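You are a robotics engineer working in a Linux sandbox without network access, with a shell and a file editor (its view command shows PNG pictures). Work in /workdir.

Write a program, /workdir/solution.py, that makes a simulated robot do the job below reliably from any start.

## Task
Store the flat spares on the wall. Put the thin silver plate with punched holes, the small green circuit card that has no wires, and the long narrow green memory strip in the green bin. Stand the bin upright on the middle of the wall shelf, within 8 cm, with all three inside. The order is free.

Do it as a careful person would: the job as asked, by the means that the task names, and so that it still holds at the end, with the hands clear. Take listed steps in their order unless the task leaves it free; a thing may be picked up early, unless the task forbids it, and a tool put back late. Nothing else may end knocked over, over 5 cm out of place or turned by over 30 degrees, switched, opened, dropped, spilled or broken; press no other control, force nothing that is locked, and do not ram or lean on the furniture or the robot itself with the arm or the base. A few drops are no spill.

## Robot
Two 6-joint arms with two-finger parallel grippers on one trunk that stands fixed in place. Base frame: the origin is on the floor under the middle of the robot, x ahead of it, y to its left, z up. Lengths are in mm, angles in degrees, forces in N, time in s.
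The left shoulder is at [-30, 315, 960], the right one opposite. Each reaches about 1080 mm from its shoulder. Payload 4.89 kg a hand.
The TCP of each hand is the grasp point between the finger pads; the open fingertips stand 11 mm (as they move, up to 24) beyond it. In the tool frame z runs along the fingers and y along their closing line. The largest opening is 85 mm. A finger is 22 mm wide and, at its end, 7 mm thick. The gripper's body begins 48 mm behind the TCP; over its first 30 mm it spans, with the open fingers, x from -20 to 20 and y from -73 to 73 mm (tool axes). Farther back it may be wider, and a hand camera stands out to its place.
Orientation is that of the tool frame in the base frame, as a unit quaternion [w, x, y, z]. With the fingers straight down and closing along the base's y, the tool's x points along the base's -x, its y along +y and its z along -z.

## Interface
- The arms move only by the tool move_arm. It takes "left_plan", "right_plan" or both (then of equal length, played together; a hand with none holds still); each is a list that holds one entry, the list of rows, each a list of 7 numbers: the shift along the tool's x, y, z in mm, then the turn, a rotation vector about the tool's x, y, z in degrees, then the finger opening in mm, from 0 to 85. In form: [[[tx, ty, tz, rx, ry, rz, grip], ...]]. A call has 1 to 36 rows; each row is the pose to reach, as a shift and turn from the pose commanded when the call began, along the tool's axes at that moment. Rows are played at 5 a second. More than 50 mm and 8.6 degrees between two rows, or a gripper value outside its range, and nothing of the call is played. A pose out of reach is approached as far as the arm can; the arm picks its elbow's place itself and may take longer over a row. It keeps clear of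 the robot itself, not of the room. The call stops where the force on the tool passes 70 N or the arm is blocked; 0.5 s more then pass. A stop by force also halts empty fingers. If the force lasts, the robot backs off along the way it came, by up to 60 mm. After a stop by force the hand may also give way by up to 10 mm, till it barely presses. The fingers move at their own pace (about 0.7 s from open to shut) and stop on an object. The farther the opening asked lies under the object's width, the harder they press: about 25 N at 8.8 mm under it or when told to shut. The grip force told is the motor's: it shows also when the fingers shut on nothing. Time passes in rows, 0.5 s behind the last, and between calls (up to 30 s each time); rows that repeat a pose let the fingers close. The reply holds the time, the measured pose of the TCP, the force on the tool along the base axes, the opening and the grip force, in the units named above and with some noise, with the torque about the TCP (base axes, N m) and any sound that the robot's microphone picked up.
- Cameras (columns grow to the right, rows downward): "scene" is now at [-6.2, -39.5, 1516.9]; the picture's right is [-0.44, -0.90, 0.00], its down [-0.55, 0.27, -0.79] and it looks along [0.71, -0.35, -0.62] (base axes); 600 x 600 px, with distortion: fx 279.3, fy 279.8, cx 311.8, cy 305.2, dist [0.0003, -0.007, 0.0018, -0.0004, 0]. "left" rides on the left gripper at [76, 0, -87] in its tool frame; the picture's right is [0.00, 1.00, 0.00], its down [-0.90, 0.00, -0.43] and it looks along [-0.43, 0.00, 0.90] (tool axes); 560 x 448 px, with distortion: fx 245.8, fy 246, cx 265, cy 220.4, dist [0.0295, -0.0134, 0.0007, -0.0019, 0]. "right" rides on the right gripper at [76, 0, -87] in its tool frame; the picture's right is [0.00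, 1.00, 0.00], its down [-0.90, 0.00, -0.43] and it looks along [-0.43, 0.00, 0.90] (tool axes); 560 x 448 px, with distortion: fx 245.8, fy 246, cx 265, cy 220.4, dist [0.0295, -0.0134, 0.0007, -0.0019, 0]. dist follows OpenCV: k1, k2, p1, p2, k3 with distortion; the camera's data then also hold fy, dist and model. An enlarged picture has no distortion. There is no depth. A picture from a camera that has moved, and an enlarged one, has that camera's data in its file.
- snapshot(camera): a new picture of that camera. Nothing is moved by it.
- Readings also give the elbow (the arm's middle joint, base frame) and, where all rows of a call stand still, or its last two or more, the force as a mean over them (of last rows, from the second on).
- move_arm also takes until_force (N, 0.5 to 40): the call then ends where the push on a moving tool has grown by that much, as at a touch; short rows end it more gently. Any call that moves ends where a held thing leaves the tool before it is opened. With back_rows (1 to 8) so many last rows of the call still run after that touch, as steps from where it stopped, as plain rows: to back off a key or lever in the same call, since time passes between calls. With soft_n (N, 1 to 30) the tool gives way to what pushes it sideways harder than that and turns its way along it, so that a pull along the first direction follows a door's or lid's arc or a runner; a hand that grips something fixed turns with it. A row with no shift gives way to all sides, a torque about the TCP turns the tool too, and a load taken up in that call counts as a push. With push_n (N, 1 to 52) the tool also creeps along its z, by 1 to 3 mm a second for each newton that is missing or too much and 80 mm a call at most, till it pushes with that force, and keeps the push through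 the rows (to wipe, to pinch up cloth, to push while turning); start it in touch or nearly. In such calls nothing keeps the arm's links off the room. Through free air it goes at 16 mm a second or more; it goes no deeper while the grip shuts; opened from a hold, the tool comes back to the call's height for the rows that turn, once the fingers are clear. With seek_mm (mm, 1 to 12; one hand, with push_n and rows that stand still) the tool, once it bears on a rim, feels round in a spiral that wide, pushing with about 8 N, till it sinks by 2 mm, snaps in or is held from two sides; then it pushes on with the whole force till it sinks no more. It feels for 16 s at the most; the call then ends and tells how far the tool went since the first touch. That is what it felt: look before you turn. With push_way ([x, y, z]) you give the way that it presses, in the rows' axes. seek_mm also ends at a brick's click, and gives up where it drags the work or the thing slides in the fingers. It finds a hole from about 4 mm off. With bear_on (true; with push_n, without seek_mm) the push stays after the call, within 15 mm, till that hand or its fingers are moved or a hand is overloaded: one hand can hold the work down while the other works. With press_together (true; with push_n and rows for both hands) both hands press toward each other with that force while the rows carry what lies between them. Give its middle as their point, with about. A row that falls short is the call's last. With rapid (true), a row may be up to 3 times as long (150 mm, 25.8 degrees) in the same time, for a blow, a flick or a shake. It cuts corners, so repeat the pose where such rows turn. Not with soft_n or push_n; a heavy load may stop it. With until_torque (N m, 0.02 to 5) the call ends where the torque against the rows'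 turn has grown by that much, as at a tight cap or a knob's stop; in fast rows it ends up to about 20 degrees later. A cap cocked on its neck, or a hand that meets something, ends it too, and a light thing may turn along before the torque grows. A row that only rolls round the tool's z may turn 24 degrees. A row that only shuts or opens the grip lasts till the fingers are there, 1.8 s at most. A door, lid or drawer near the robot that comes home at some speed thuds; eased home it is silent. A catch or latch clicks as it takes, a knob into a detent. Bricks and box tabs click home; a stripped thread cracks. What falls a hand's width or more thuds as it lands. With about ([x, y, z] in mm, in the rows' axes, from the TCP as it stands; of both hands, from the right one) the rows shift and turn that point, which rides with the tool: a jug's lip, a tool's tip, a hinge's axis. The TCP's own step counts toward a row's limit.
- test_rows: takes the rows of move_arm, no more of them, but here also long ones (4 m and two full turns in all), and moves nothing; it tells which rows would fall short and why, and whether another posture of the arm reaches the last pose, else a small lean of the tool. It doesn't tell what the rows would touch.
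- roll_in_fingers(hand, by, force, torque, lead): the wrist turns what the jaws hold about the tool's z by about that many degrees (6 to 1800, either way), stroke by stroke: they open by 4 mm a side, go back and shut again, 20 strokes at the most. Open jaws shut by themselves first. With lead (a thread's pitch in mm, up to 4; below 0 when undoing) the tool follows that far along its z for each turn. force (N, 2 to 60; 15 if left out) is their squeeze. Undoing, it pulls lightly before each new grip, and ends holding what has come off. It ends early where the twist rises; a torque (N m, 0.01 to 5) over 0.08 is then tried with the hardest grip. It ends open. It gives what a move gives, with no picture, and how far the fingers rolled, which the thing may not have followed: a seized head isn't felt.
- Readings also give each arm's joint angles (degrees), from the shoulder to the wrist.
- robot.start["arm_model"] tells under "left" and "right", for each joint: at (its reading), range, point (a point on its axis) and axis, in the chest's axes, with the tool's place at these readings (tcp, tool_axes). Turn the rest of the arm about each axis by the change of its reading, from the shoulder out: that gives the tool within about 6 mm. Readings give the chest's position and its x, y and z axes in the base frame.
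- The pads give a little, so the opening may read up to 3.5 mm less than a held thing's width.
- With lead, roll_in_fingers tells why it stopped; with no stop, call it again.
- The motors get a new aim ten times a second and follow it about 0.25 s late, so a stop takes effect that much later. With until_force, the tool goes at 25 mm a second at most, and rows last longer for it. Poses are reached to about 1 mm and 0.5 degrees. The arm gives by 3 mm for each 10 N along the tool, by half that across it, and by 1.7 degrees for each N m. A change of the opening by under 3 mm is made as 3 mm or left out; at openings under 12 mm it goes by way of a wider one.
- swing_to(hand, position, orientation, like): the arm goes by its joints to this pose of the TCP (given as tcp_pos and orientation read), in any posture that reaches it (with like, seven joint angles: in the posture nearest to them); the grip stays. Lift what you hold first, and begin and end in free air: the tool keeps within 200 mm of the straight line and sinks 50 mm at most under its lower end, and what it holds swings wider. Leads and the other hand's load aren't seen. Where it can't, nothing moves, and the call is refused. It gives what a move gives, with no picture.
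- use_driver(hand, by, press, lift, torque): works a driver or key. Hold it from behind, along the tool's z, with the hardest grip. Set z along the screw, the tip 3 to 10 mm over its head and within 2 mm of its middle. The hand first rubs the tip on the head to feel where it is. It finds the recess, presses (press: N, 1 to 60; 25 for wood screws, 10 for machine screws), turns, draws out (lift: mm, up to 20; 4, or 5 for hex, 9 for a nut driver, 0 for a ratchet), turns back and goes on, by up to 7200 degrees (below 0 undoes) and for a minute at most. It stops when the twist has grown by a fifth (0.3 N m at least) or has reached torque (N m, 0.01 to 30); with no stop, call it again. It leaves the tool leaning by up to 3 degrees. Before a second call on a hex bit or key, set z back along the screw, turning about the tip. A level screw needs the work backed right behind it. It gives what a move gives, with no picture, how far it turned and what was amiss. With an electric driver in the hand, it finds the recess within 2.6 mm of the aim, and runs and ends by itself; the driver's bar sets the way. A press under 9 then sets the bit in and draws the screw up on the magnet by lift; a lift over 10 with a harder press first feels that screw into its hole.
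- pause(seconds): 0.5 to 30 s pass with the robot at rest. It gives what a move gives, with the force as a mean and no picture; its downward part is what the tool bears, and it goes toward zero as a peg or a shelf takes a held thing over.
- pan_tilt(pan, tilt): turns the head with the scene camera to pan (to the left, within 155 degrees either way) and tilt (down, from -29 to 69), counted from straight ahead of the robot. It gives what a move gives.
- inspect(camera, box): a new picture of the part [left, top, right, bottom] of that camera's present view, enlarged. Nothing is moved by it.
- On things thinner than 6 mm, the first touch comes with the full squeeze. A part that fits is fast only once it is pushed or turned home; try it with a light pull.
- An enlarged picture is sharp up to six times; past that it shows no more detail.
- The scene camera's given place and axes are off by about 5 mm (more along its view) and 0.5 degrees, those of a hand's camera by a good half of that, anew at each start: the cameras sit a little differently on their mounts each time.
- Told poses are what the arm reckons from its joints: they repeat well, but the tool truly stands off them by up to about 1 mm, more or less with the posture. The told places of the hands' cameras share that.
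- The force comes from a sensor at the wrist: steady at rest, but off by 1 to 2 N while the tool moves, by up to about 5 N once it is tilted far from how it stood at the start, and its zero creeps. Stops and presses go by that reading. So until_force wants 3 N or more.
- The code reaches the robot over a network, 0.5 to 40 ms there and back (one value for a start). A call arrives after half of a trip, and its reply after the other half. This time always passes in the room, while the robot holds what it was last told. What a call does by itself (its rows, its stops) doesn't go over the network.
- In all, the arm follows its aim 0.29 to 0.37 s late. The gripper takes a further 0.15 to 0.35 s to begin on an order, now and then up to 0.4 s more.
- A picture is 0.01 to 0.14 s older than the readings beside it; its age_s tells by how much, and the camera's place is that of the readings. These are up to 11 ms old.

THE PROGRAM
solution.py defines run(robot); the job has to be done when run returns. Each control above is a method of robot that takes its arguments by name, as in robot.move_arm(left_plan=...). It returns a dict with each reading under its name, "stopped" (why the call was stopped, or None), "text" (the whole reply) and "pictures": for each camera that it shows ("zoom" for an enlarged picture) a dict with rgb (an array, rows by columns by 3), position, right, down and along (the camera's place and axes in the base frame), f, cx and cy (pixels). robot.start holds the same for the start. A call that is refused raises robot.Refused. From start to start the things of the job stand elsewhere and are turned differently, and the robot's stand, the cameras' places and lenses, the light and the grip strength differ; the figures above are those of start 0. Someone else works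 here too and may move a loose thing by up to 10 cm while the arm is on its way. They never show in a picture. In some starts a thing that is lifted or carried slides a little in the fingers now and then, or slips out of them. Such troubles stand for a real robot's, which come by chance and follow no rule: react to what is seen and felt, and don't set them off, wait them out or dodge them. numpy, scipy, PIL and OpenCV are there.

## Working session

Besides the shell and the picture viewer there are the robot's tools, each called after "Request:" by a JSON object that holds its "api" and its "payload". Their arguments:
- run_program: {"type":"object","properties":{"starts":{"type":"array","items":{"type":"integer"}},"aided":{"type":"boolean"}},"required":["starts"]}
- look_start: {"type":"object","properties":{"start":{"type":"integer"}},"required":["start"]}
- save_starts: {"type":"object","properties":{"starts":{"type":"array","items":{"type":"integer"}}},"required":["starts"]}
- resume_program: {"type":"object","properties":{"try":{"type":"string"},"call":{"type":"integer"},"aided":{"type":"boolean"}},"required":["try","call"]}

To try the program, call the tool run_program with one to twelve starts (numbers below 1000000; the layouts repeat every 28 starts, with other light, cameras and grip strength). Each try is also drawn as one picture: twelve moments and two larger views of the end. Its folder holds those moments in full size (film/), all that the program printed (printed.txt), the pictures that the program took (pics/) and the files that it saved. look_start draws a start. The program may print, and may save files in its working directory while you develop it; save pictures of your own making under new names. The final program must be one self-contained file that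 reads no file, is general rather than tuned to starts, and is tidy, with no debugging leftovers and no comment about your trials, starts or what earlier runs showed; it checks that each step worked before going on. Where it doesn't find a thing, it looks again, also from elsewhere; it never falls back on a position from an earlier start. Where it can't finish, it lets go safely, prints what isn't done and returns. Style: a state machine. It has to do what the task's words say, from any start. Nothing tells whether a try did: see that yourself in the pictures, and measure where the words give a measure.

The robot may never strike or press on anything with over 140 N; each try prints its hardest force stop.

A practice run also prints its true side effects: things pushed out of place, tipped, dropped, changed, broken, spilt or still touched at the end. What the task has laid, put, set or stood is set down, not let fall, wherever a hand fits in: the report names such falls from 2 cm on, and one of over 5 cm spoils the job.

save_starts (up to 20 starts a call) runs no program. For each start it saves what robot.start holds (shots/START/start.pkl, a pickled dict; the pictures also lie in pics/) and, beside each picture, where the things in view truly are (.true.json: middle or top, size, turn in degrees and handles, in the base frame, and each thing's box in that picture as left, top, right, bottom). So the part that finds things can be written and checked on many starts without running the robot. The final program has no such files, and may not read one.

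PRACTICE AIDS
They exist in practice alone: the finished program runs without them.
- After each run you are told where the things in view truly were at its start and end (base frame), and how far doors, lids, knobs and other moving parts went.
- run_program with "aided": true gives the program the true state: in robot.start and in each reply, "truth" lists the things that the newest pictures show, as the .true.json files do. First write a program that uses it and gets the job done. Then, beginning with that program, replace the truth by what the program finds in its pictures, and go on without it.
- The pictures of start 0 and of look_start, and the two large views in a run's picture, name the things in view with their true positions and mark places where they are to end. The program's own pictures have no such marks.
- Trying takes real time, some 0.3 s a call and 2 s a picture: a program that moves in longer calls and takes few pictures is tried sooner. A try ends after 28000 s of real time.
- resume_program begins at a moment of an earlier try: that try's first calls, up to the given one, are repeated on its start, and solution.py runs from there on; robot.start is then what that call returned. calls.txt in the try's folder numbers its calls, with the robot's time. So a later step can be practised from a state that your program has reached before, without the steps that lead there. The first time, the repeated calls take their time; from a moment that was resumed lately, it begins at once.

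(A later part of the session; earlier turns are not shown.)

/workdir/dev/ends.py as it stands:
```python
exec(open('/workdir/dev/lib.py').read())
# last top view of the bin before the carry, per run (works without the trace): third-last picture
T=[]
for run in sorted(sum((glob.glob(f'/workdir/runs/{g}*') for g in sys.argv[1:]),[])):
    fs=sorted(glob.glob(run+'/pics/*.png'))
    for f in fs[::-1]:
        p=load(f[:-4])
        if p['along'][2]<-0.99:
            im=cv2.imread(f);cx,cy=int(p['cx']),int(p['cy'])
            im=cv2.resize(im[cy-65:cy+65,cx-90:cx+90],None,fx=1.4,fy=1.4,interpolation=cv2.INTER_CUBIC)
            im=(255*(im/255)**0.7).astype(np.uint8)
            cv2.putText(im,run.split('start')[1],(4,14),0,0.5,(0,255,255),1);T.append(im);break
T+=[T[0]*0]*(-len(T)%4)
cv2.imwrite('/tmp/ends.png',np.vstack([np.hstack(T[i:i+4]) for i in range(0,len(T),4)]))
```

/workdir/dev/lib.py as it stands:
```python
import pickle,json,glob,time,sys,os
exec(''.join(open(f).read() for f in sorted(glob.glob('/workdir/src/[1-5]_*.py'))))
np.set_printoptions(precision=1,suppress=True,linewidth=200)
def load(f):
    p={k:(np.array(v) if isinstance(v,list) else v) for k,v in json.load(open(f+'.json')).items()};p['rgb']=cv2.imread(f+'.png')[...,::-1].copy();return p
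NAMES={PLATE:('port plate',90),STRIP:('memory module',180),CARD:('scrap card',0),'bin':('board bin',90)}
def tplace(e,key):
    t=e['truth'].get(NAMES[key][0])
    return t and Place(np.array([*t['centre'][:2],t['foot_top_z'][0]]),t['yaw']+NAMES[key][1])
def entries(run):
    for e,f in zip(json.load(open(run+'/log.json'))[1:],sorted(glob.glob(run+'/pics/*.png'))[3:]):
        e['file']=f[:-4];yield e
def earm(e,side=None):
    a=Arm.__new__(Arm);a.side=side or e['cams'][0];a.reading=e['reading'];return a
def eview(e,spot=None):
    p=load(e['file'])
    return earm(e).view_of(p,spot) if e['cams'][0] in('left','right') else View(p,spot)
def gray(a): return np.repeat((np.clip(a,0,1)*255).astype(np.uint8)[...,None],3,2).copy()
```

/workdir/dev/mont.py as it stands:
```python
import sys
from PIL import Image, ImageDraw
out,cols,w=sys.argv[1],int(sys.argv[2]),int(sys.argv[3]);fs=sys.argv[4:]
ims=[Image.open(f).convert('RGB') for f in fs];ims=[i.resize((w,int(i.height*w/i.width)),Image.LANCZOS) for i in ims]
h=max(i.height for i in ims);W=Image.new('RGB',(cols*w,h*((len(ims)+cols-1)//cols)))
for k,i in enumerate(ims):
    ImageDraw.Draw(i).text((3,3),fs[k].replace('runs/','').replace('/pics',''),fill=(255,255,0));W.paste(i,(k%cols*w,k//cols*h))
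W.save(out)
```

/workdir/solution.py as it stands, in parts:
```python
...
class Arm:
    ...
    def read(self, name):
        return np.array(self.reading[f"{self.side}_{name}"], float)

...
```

Request:
{"api": "run_program", "payload": {"starts": [5012,5013,5014,5015,5016,5017,5018,5019,5020,5021,5022,5023]}}

```text
start 5012: the program ran to its end; ended at 294 s after 131 calls; force stops 0; side effects: none; picture: runs/053_start5012/film.png
truly, at the start (base frame, mm): port plate middle [827.0, -63.0, 761.0], turned -88.0 degrees; board bin middle [608.0, -353.0, 802.0], turned -45.0 degrees; scrap card middle [275.0, -555.0, 766.0], turned -130.0 degrees; memory module middle [376.0, -738.0, 761.0], turned 41.0 degrees; parts shelf top [934.0, -693.0, 1198.0], turned -135.0 degrees
truly, at the end (base frame, mm): port plate middle [945.0, -695.0, 1203.0], turned 136.0 degrees; board bin middle [944.0, -694.0, 1240.0], turned -45.0 degrees; scrap card middle [917.0, -725.0, 1214.0], turned -135.0 degrees; memory module middle [949.0, -690.0, 1206.0], turned 46.0 degrees; parts shelf top [934.0, -693.0, 1198.0], turned -135.0 degrees
truly, parts that move: supply rocker switch turns from -11 (shut) to 11 (open) degrees: -11 at the start, -11 to -11 on the way, -11 at the end; supply fan wheel turns from 0 (shut) to 360 (open) degrees: 0 at the start, 0 to 0 on the way, 0 at the end
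Done: all three spares are in the bin on the shelf.

start 5013: the program ran to its end; ended at 324 s after 143 calls; force stops 0; side effects: none; picture: runs/053_start5013/film.png
truly, at the start (base frame, mm): port plate middle [401.0, 150.0, 761.0], turned -86.0 degrees; board bin middle [430.0, -170.0, 802.0], turned 0.0 degrees; scrap card middle [334.0, -469.0, 766.0], turned -7.0 degrees; memory module middle [323.0, -369.0, 761.0], turned 143.0 degrees; parts shelf top [900.0, -180.0, 1198.0], turned -90.0 degrees
truly, at the end (base frame, mm): port plate middle [901.0, -173.0, 1203.0], turned 180.0 degrees; board bin middle [900.0, -178.0, 1240.0], turned 0.0 degrees; scrap card middle [902.0, -147.0, 1214.0], turned -91.0 degrees; memory module middle [902.0, -187.0, 1206.0], turned 90.0 degrees
truly, parts that move: supply rocker switch turns from -11 (shut) to 11 (open) degrees: -11 at the start, -11 to -11 on the way, -11 at the end; ctrl key slides from 0 (shut) to 4 (open) mm: -0 at the start, -0 to -0 on the way, -0 at the end; shift key slides from 0 (shut) to 4 (open) mm: -0 at the start, -0 to -0 on the way, -0 at the end; caps key slides from 0 (shut) to 4 (open) mm: -0 at the start, -0 to -0 on the way, -0 at the end; sys key slides from 0 (shut) to 4 (open) mm: -0 at the start, -0 to -0 on the way, -0 at the end; tab key slides from 0 (shut) to 4 (open) mm: -0 at the start, -0 to -0 on the way, -0 at the end; tick key slides from 0 (shut) to 4 (open) mm: -0 at the start, -0 to -0 on the way, -0 at the end; a key slides from 0 (shut) to 4 (open) mm: -0 at the start, -0 to -0 on the way, -0 at the end
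Done: all three spares are in the bin on the shelf.

start 5014: the program ran to its end; ended at 294 s after 130 calls; force stops 0; side effects: none; picture: runs/053_start5014/film.png
truly, at the start (base frame, mm): port plate middle [406.0, 2.0, 761.0], turned -120.0 degrees; board bin middle [380.0, -220.0, 802.0], turned 0.0 degrees; scrap card middle [454.0, -533.0, 766.0], turned -139.0 degrees; memory module middle [406.0, -666.0, 761.0], turned -13.0 degrees
truly, at the end (base frame, mm): port plate middle [856.0, -231.0, 1203.0], turned 0.0 degrees; board bin middle [854.0, -230.0, 1240.0], turned 0.0 degrees; scrap card middle [857.0, -197.0, 1214.0], turned -90.0 degrees; memory module middle [856.0, -241.0, 1206.0], turned -90.0 degrees
truly, parts that move: supply rocker switch turns from -11 (shut) to 11 (open) degrees: -11 at the start, -11 to -11 on the way, -11 at the end; ctrl key slides from 0 (shut) to 4 (open) mm: -0 at the start, -0 to -0 on the way, -0 at the end; shift key slides from 0 (shut) to 4 (open) mm: -0 at the start, -0 to -0 on the way, -0 at the end; caps key slides from 0 (shut) to 4 (open) mm: -0 at the start, -0 to -0 on the way, -0 at the end; tab key slides from 0 (shut) to 4 (open) mm: -0 at the start, -0 to -0 on the way, -0 at the end; tick key slides from 0 (shut) to 4 (open) mm: -0 at the start, -0 to -0 on the way, -0 at the end; esc key slides from 0 (shut) to 4 (open) mm: -0 at the start, -0 to -0 on the way, -0 at the end; a key slides from 0 (shut) to 4 (open) mm: -0 at the start, -0 to -0 on the way, -0 at the end
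Done: all three spares are in the bin on the shelf.

start 5015: the program ran to its end; ended at 289 s after 125 calls; force stops 0; side effects: none; picture: runs/053_start5015/film.png
truly, at the start (base frame, mm): port plate middle [522.0, 85.0, 761.0], turned 160.0 degrees; board bin middle [430.0, -170.0, 802.0], turned 0.0 degrees; scrap card middle [506.0, -331.0, 766.0], turned 158.0 degrees; memory module middle [412.0, -454.0, 761.0], turned 16.0 degrees; parts shelf top [900.0, -180.0, 1198.0], turned -90.0 degrees
truly, at the end (base frame, mm): port plate middle [895.0, -180.0, 1203.0], turned -180.0 degrees; board bin middle [895.0, -183.0, 1240.0], turned 0.0 degrees; scrap card middle [895.0, -143.0, 1214.0], turned 91.0 degrees; memory module middle [894.0, -191.0, 1206.0], turned -90.0 degrees
truly, parts that move: supply rocker switch turns from -11 (shut) to 11 (open) degrees: -11 at the start, -11 to -11 on the way, -11 at the end
Done: all three spares are in the bin on the shelf.

start 5016: the program ran to its end; ended at 327 s after 143 calls; force stops 0; side effects: none; picture: runs/053_start5016/film.png
truly, at the start (base frame, mm): port plate middle [423.0, 99.0, 761.0], turned 33.0 degrees; board bin middle [430.0, -170.0, 802.0], turned 0.0 degrees; scrap card middle [391.0, -616.0, 766.0], turned 93.0 degrees; memory module middle [379.0, -505.0, 761.0], turned 37.0 degrees; parts shelf top [900.0, -180.0, 1198.0], turned -90.0 degrees
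truly, at the end (base frame, mm): port plate middle [903.0, -182.0, 1203.0], turned -1.0 degrees; board bin middle [903.0, -184.0, 1240.0], turned -1.0 degrees; memory module middle [907.0, -199.0, 1206.0], turned 89.0 degrees
truly, parts that move: supply rocker switch turns from -11 (shut) to 11 (open) degrees: -11 at the start, -11 to -11 on the way, -11 at the end
Done: all three spares are in the bin on the shelf.

start 5017: the program ran to its end; ended at 305 s after 135 calls; force stops 0; side effects: none; picture: runs/053_start5017/film.png
truly, at the start (base frame, mm): port plate middle [375.0, 209.0, 761.0], turned 153.0 degrees; board bin middle [430.0, -170.0, 802.0], turned 0.0 degrees; scrap card middle [357.0, -352.0, 766.0], turned -141.0 degrees; memory module middle [335.0, -494.0, 761.0], turned -1.0 degrees; parts shelf top [900.0, -180.0, 1198.0], turned -90.0 degrees
truly, at the end (base frame, mm): port plate middle [902.0, -175.0, 1203.0], turned -179.0 degrees; board bin middle [900.0, -177.0, 1240.0], turned 0.0 degrees; scrap card middle [900.0, -143.0, 1214.0], turned -92.0 degrees; memory module middle [897.0, -188.0, 1206.0], turned -90.0 degrees
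truly, parts that move: supply rocker switch turns from -11 (shut) to 11 (open) degrees: -11 at the start, -11 to -11 on the way, -11 at the end; scrap scale tare button slides from 0 (shut) to 2 (open) mm: -0 at the start, -0 to -0 on the way, -0 at the end; ctrl key slides from 0 (shut) to 4 (open) mm: -0 at the start, -0 to -0 on the way, -0 at the end; shift key slides from 0 (shut) to 4 (open) mm: -0 at the start, -0 to -0 on the way, -0 at the end; caps key slides from 0 (shut) to 4 (open) mm: -0 at the start, -0 to -0 on the way, -0 at the end; sys key slides from 0 (shut) to 4 (open) mm: -0 at the start, -0 to -0 on the way, -0 at the end; tab key slides from 0 (shut) to 4 (open) mm: -0 at the start, -0 to -0 on the way, -0 at the end; tick key slides from 0 (shut) to 4 (open) mm: -0 at the start, -0 to -0 on the way, -0 at the end
Done: all three spares are in the bin on the shelf.

start 5018: the program ran to its end; ended at 296 s after 133 calls; force stops 0; side effects: none; picture: runs/053_start5018/film.png
truly, at the start (base frame, mm): port plate middle [443.0, 155.0, 761.0], turned 135.0 degrees; board bin middle [430.0, -170.0, 802.0], turned 0.0 degrees; scrap card middle [465.0, -406.0, 766.0], turned -105.0 degrees; memory module middle [333.0, -500.0, 761.0], turned -67.0 degrees; parts shelf top [900.0, -180.0, 1198.0], turned -90.0 degrees
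truly, at the end (base frame, mm): port plate middle [907.0, -183.0, 1203.0], turned 1.0 degrees; board bin middle [905.0, -185.0, 1240.0], turned 0.0 degrees; scrap card middle [910.0, -154.0, 1214.0], turned -90.0 degrees; memory module middle [904.0, -193.0, 1206.0], turned -90.0 degrees
truly, parts that move: supply rocker switch turns from -11 (shut) to 11 (open) degrees: -11 at the start, -11 to -11 on the way, -11 at the end
Done: all three spares are in the bin on the shelf.

start 5019: the program ran to its end; ended at 290 s after 133 calls; force stops 0; side effects: none; picture: runs/053_start5019/film.png
truly, at the start (base frame, mm): port plate middle [442.0, 84.0, 761.0], turned 128.0 degrees; board bin middle [430.0, -170.0, 802.0], turned 0.0 degrees; scrap card middle [449.0, -399.0, 766.0], turned -23.0 degrees; memory module middle [345.0, -406.0, 761.0], turned 63.0 degrees; parts shelf top [900.0, -180.0, 1198.0], turned -90.0 degrees
truly, at the end (base frame, mm): port plate middle [901.0, -182.0, 1203.0], turned -1.0 degrees; board bin middle [900.0, -180.0, 1240.0], turned 0.0 degrees; scrap card middle [904.0, -220.0, 1214.0], turned -92.0 degrees; memory module middle [902.0, -172.0, 1206.0], turned 90.0 degrees
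truly, parts that move: supply rocker switch turns from -11 (shut) to 11 (open) degrees: -11 at the start, -11 to -11 on the way, -11 at the end; compact computer power key slides from 0 (shut) to 3 (open) mm: -0 at the start, -0 to -0 on the way, -0 at the end
Done: all three spares are in the bin on the shelf.

start 5020: the program ran to its end; ended at 341 s after 150 calls; force stops 0; side effects: none; picture: runs/053_start5020/film.png
truly, at the start (base frame, mm): port plate middle [860.0, -181.0, 761.0], turned 142.0 degrees; board bin middle [608.0, -353.0, 802.0], turned -45.0 degrees; scrap card middle [385.0, -445.0, 766.0], turned -7.0 degrees; memory module middle [254.0, -623.0, 761.0], turned -46.0 degrees; parts shelf top [934.0, -693.0, 1198.0], turned -135.0 degrees
truly, at the end (base frame, mm): port plate middle [935.0, -692.0, 1203.0], turned 133.0 degrees; board bin middle [933.0, -691.0, 1240.0], turned -46.0 degrees; scrap card middle [908.0, -715.0, 1214.0], turned -138.0 degrees; memory module middle [937.0, -683.0, 1206.0], turned -136.0 degrees
truly, parts that move: supply rocker switch turns from -11 (shut) to 11 (open) degrees: -11 at the start, -11 to -11 on the way, -11 at the end; supply fan wheel turns from 0 (shut) to 360 (open) degrees: 0 at the start, 0 to 0 on the way, 0 at the end; tick key slides from 0 (shut) to 4 (open) mm: -0 at the start, -0 to -0 on the way, -0 at the end; esc key slides from 0 (shut) to 4 (open) mm: -0 at the start, -0 to -0 on the way, -0 at the end; ctrl key slides from 0 (shut) to 4 (open) mm: -0 at the start, -0 to -0 on the way, -0 at the end; shift key slides from 0 (shut) to 4 (open) mm: -0 at the start, -0 to -0 on the way, -0 at the end; caps key slides from 0 (shut) to 4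 (open) mm: -0 at the start, -0 to -0 on the way, -0 at the end; compact computer power key slides from 0 (shut) to 3 (open) mm: -0 at the start, -0 to -0 on the way, -0 at the end
Done: all three spares are in the bin on the shelf.

start 5021: the program ran to its end; ended at 305 s after 140 calls; force stops 0; side effects: none; picture: runs/053_start5021/film.png
truly, at the start (base frame, mm): port plate middle [815.0, -119.0, 761.0], turned 162.0 degrees; board bin middle [608.0, -353.0, 802.0], turned -45.0 degrees; scrap card middle [419.0, -637.0, 766.0], turned 46.0 degrees; memory module middle [381.0, -457.0, 761.0], turned 76.0 degrees; parts shelf top [934.0, -693.0, 1198.0], turned -135.0 degrees
truly, at the end (base frame, mm): port plate middle [960.0, -701.0, 1203.0], turned 135.0 degrees; board bin middle [954.0, -703.0, 1240.0], turned -45.0 degrees; scrap card middle [973.0, -678.0, 1214.0], turned -136.0 degrees; memory module middle [943.0, -709.0, 1206.0], turned -135.0 degrees; parts shelf top [934.0, -693.0, 1198.0], turned -135.0 degrees
truly, parts that move: supply rocker switch turns from -11 (shut) to 11 (open) degrees: -11 at the start, -11 to -11 on the way, -11 at the end; supply fan wheel turns from 0 (shut) to 360 (open) degrees: 0 at the start, 0 to 0 on the way, 0 at the end
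Done: all three spares are in the bin on the shelf.

start 5022: the program ran to its end; ended at 320 s after 139 calls; force stops 0; side effects: none; picture: runs/053_start5022/film.png
truly, at the start (base frame, mm): port plate middle [426.0, 142.0, 761.0], turned -38.0 degrees; board bin middle [430.0, -170.0, 802.0], turned 0.0 degrees; scrap card middle [332.0, -596.0, 766.0], turned 18.0 degrees; memory module middle [329.0, -466.0, 761.0], turned -57.0 degrees; parts shelf top [900.0, -180.0, 1198.0], turned -90.0 degrees
truly, at the end (base frame, mm): port plate middle [900.0, -177.0, 1203.0], turned 179.0 degrees; board bin middle [899.0, -182.0, 1240.0], turned 0.0 degrees; scrap card middle [900.0, -150.0, 1214.0], turned -91.0 degrees; memory module middle [900.0, -190.0, 1206.0], turned -91.0 degrees
truly, parts that move: supply rocker switch turns from -11 (shut) to 11 (open) degrees: -11 at the start, -11 to -11 on the way, -11 at the end; ctrl key slides from 0 (shut) to 4 (open) mm: -0 at the start, -0 to -0 on the way, -0 at the end; shift key slides from 0 (shut) to 4 (open) mm: -0 at the start, -0 to -0 on the way, -0 at the end; caps key slides from 0 (shut) to 4 (open) mm: -0 at the start, -0 to -0 on the way, -0 at the end; sys key slides from 0 (shut) to 4 (open) mm: -0 at the start, -0 to -0 on the way, -0 at the end; tab key slides from 0 (shut) to 4 (open) mm: -0 at the start, -0 to -0 on the way, -0 at the end; tick key slides from 0 (shut) to 4 (open) mm: -0 at the start, -0 to -0 on the way, -0 at the end; compact computer power key slides from 0 (shut) to 3 (open) mm: -0 at the start, -0 to -0 on the way, -0 at the end
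Done: all three spares are in the bin on the shelf.

start 5023: the program ran to its end; ended at 480 s after 227 calls; force stops 0; side effects: none; picture: runs/053_start5023/film.png
truly, at the start (base frame, mm): port plate middle [849.0, -128.0, 761.0], turned 118.0 degrees; board bin middle [608.0, -353.0, 802.0], turned -45.0 degrees; scrap card middle [417.0, -662.0, 766.0], turned -128.0 degrees; memory module middle [314.0, -498.0, 761.0], turned -91.0 degrees; parts shelf top [934.0, -693.0, 1198.0], turned -135.0 degrees
truly, at the end (base frame, mm): port plate middle [928.0, -704.0, 1203.0], turned 134.0 degrees; board bin middle [930.0, -702.0, 1240.0], turned -45.0 degrees; scrap card middle [953.0, -681.0, 1214.0], turned -136.0 degrees; memory module middle [929.0, -706.0, 1206.0], turned -135.0 degrees; parts shelf top [934.0, -693.0, 1198.0], turned -135.0 degrees
truly, parts that move: supply rocker switch turns from -11 (shut) to 11 (open) degrees: -11 at the start, -11 to -11 on the way, -11 at the end; supply fan wheel turns from 0 (shut) to 360 (open) degrees: 0 at the start, 0 to 0 on the way, 0 at the end
The silver plate slipped out of the fingers.
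The circuit card slipped out of the fingers.
The circuit card slipped out of the fingers.
Done: all three spares are in the bin on the shelf.
```

```bash
cd /workdir && python3 dev/ends.py 053; cat runs/053_start5023/printed.txt; ls runs/053_start5023/pics/*.png | xargs -n1 basename | xargs
```

```text
The silver plate slipped out of the fingers.
The circuit card slipped out of the fingers.
The circuit card slipped out of the fingers.
Done: all three spares are in the bin on the shelf.
000_left.png 000_right.png 000_scene.png 005_right.png 010_left.png 014_scene.png 016_scene.png 021_right.png 024_right.png 038_right.png 053_right.png 056_right.png 059_right.png 063_right.png 067_right.png 080_right.png 091_right.png 100_right.png 104_right.png 107_right.png 119_right.png 131_right.png 141_right.png 150_right.png 153_right.png 157_right.png 169_right.png 180_right.png 184_right.png 187_right.png 198_right.png 209_right.png 212_right.png 215_right.png 226_right.png 236_right.png 245_right.png 248_right.png 251_right.png 263_right.png
```

View /tmp/z.png

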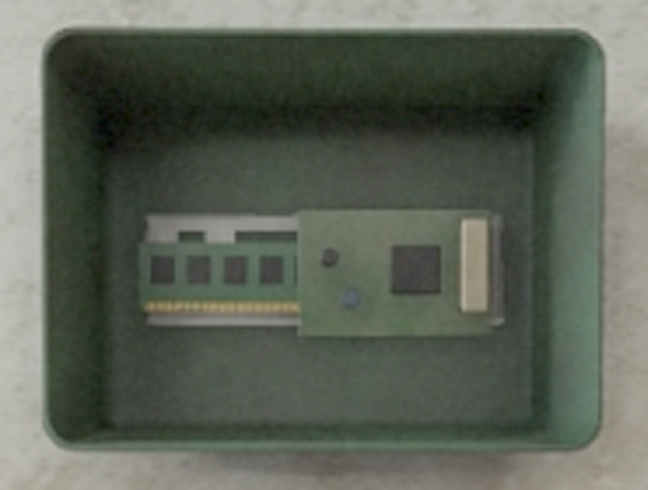

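View /tmp/ends.png

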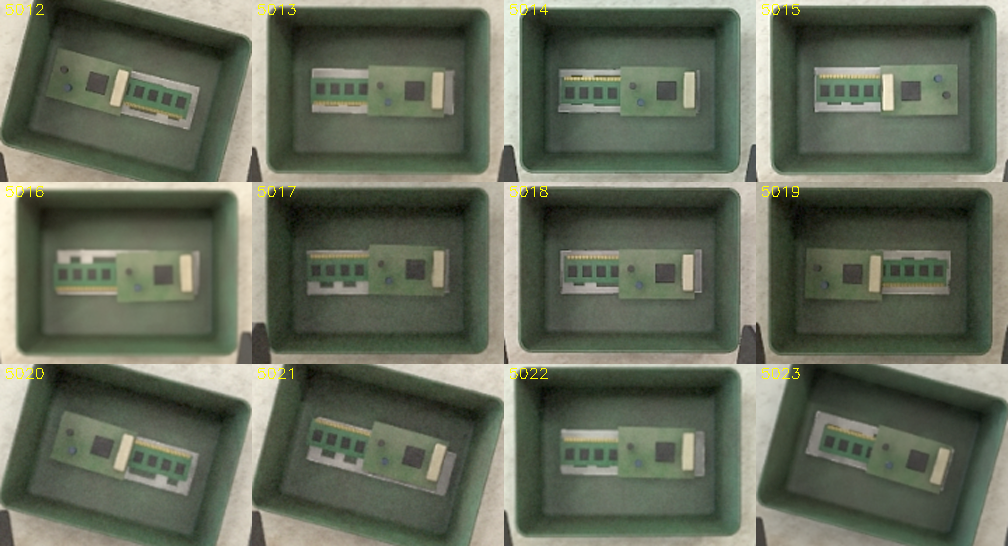

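```bash
cd /workdir && python3 dev/mont.py /tmp/m.png 4 360 runs/052_start5008/film/11*.png runs/053_start5023/pics/{056,059,150,153,180,184,209}_right.png; cmp solution.py runs/053_start5023/solution.py && cmp solution.py /tmp/final_candidate.py && echo same; ls runs/052_start5008/pics/*.png runs/052_start5009/pics/*.png | sed 's/.*start//; s/.pics//' | xargs
```

```text
same
5008/000_left.png 5008/000_right.png 5008/000_scene.png 5008/005_right.png 5008/010_left.png 5008/014_scene.png 5008/016_scene.png 5008/021_right.png 5008/024_right.png 5008/038_right.png 5008/049_right.png 5008/059_right.png 5008/063_right.png 5008/067_right.png 5008/071_right.png 5008/074_right.png 5008/078_right.png 5008/092_right.png 5008/103_right.png 5008/112_right.png 5008/116_right.png 5008/119_right.png 5008/131_right.png 5008/143_right.png 5008/154_right.png 5008/157_right.png 5008/160_right.png 5008/172_right.png 5008/182_right.png 5008/191_right.png 5008/194_right.png 5008/197_right.png 5008/210_right.png 5009/000_left.png 5009/000_right.png 5009/000_scene.png 5009/005_right.png 5009/010_left.png 5009/014_scene.png 5009/019_left.png 5009/022_left.png 5009/036_left.png 5009/047_left.png 5009/052_left.png 5009/066_left.png 5009/077_left.png 5009/087_left.png 5009/092_right.png 5009/095_right.png 5009/098_right.png 5009/102_right.png 5009/105_right.png 5009/117_right.png 5009/127_right.png 5009/131_right.png 5009/134_right.png 5009/145_right.png 5009/156_right.png 5009/165_right.png 5009/168_right.png 5009/171_right.png 5009/181_right.png 5009/194_right.png 5009/204_right.png 5009/213_right.png 5009/216_right.png 5009/219_right.png 5009/231_right.png
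```

```bash
cd /workdir && python3 dev/mont.py /tmp/m.png 3 440 runs/052_start5008/pics/154_right.png runs/052_start5009/pics/131_right.png runs/053_start5023/pics/{056,184,212}_right.png runs/053_start5023/pics/153_right.png; python3 -c "import ast;ast.parse(open('solution.py').read())"; grep -n -i -E "trial|start [0-9]|debug|TODO|run [0-9]" solution.py
```

```text
(no output)
```

View /tmp/m.png

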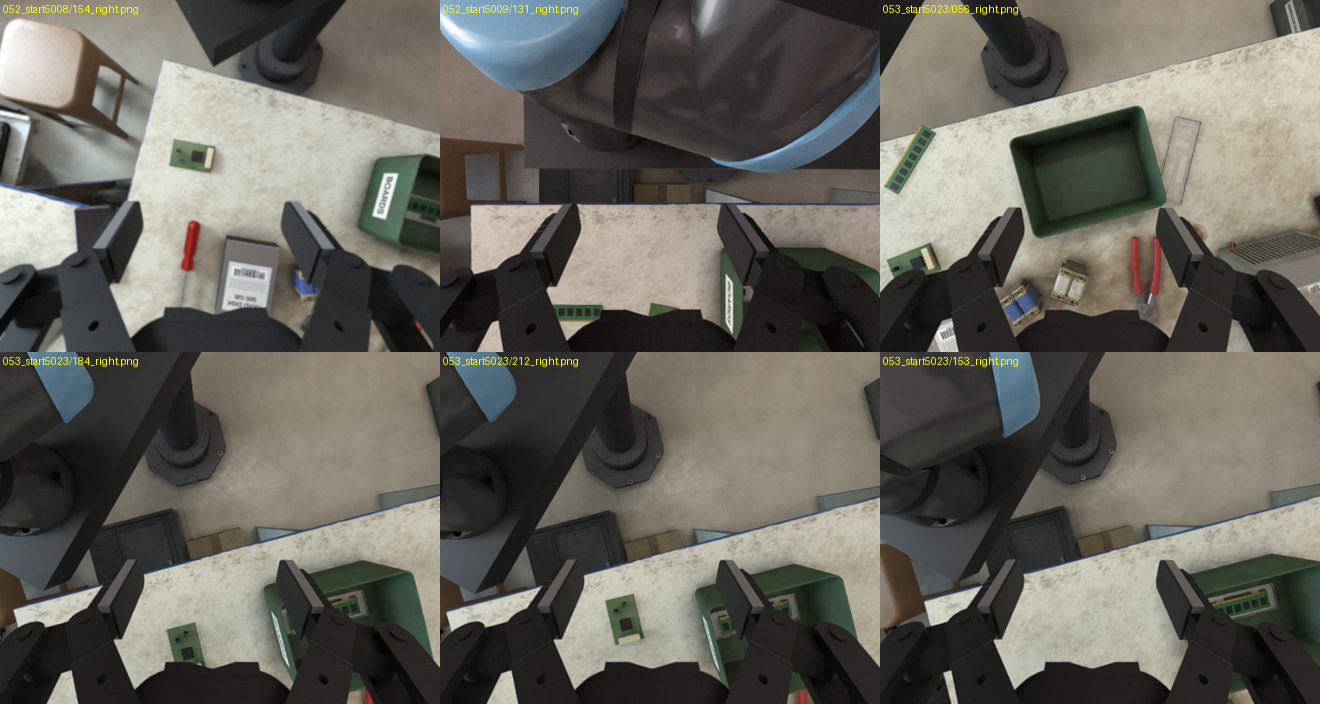

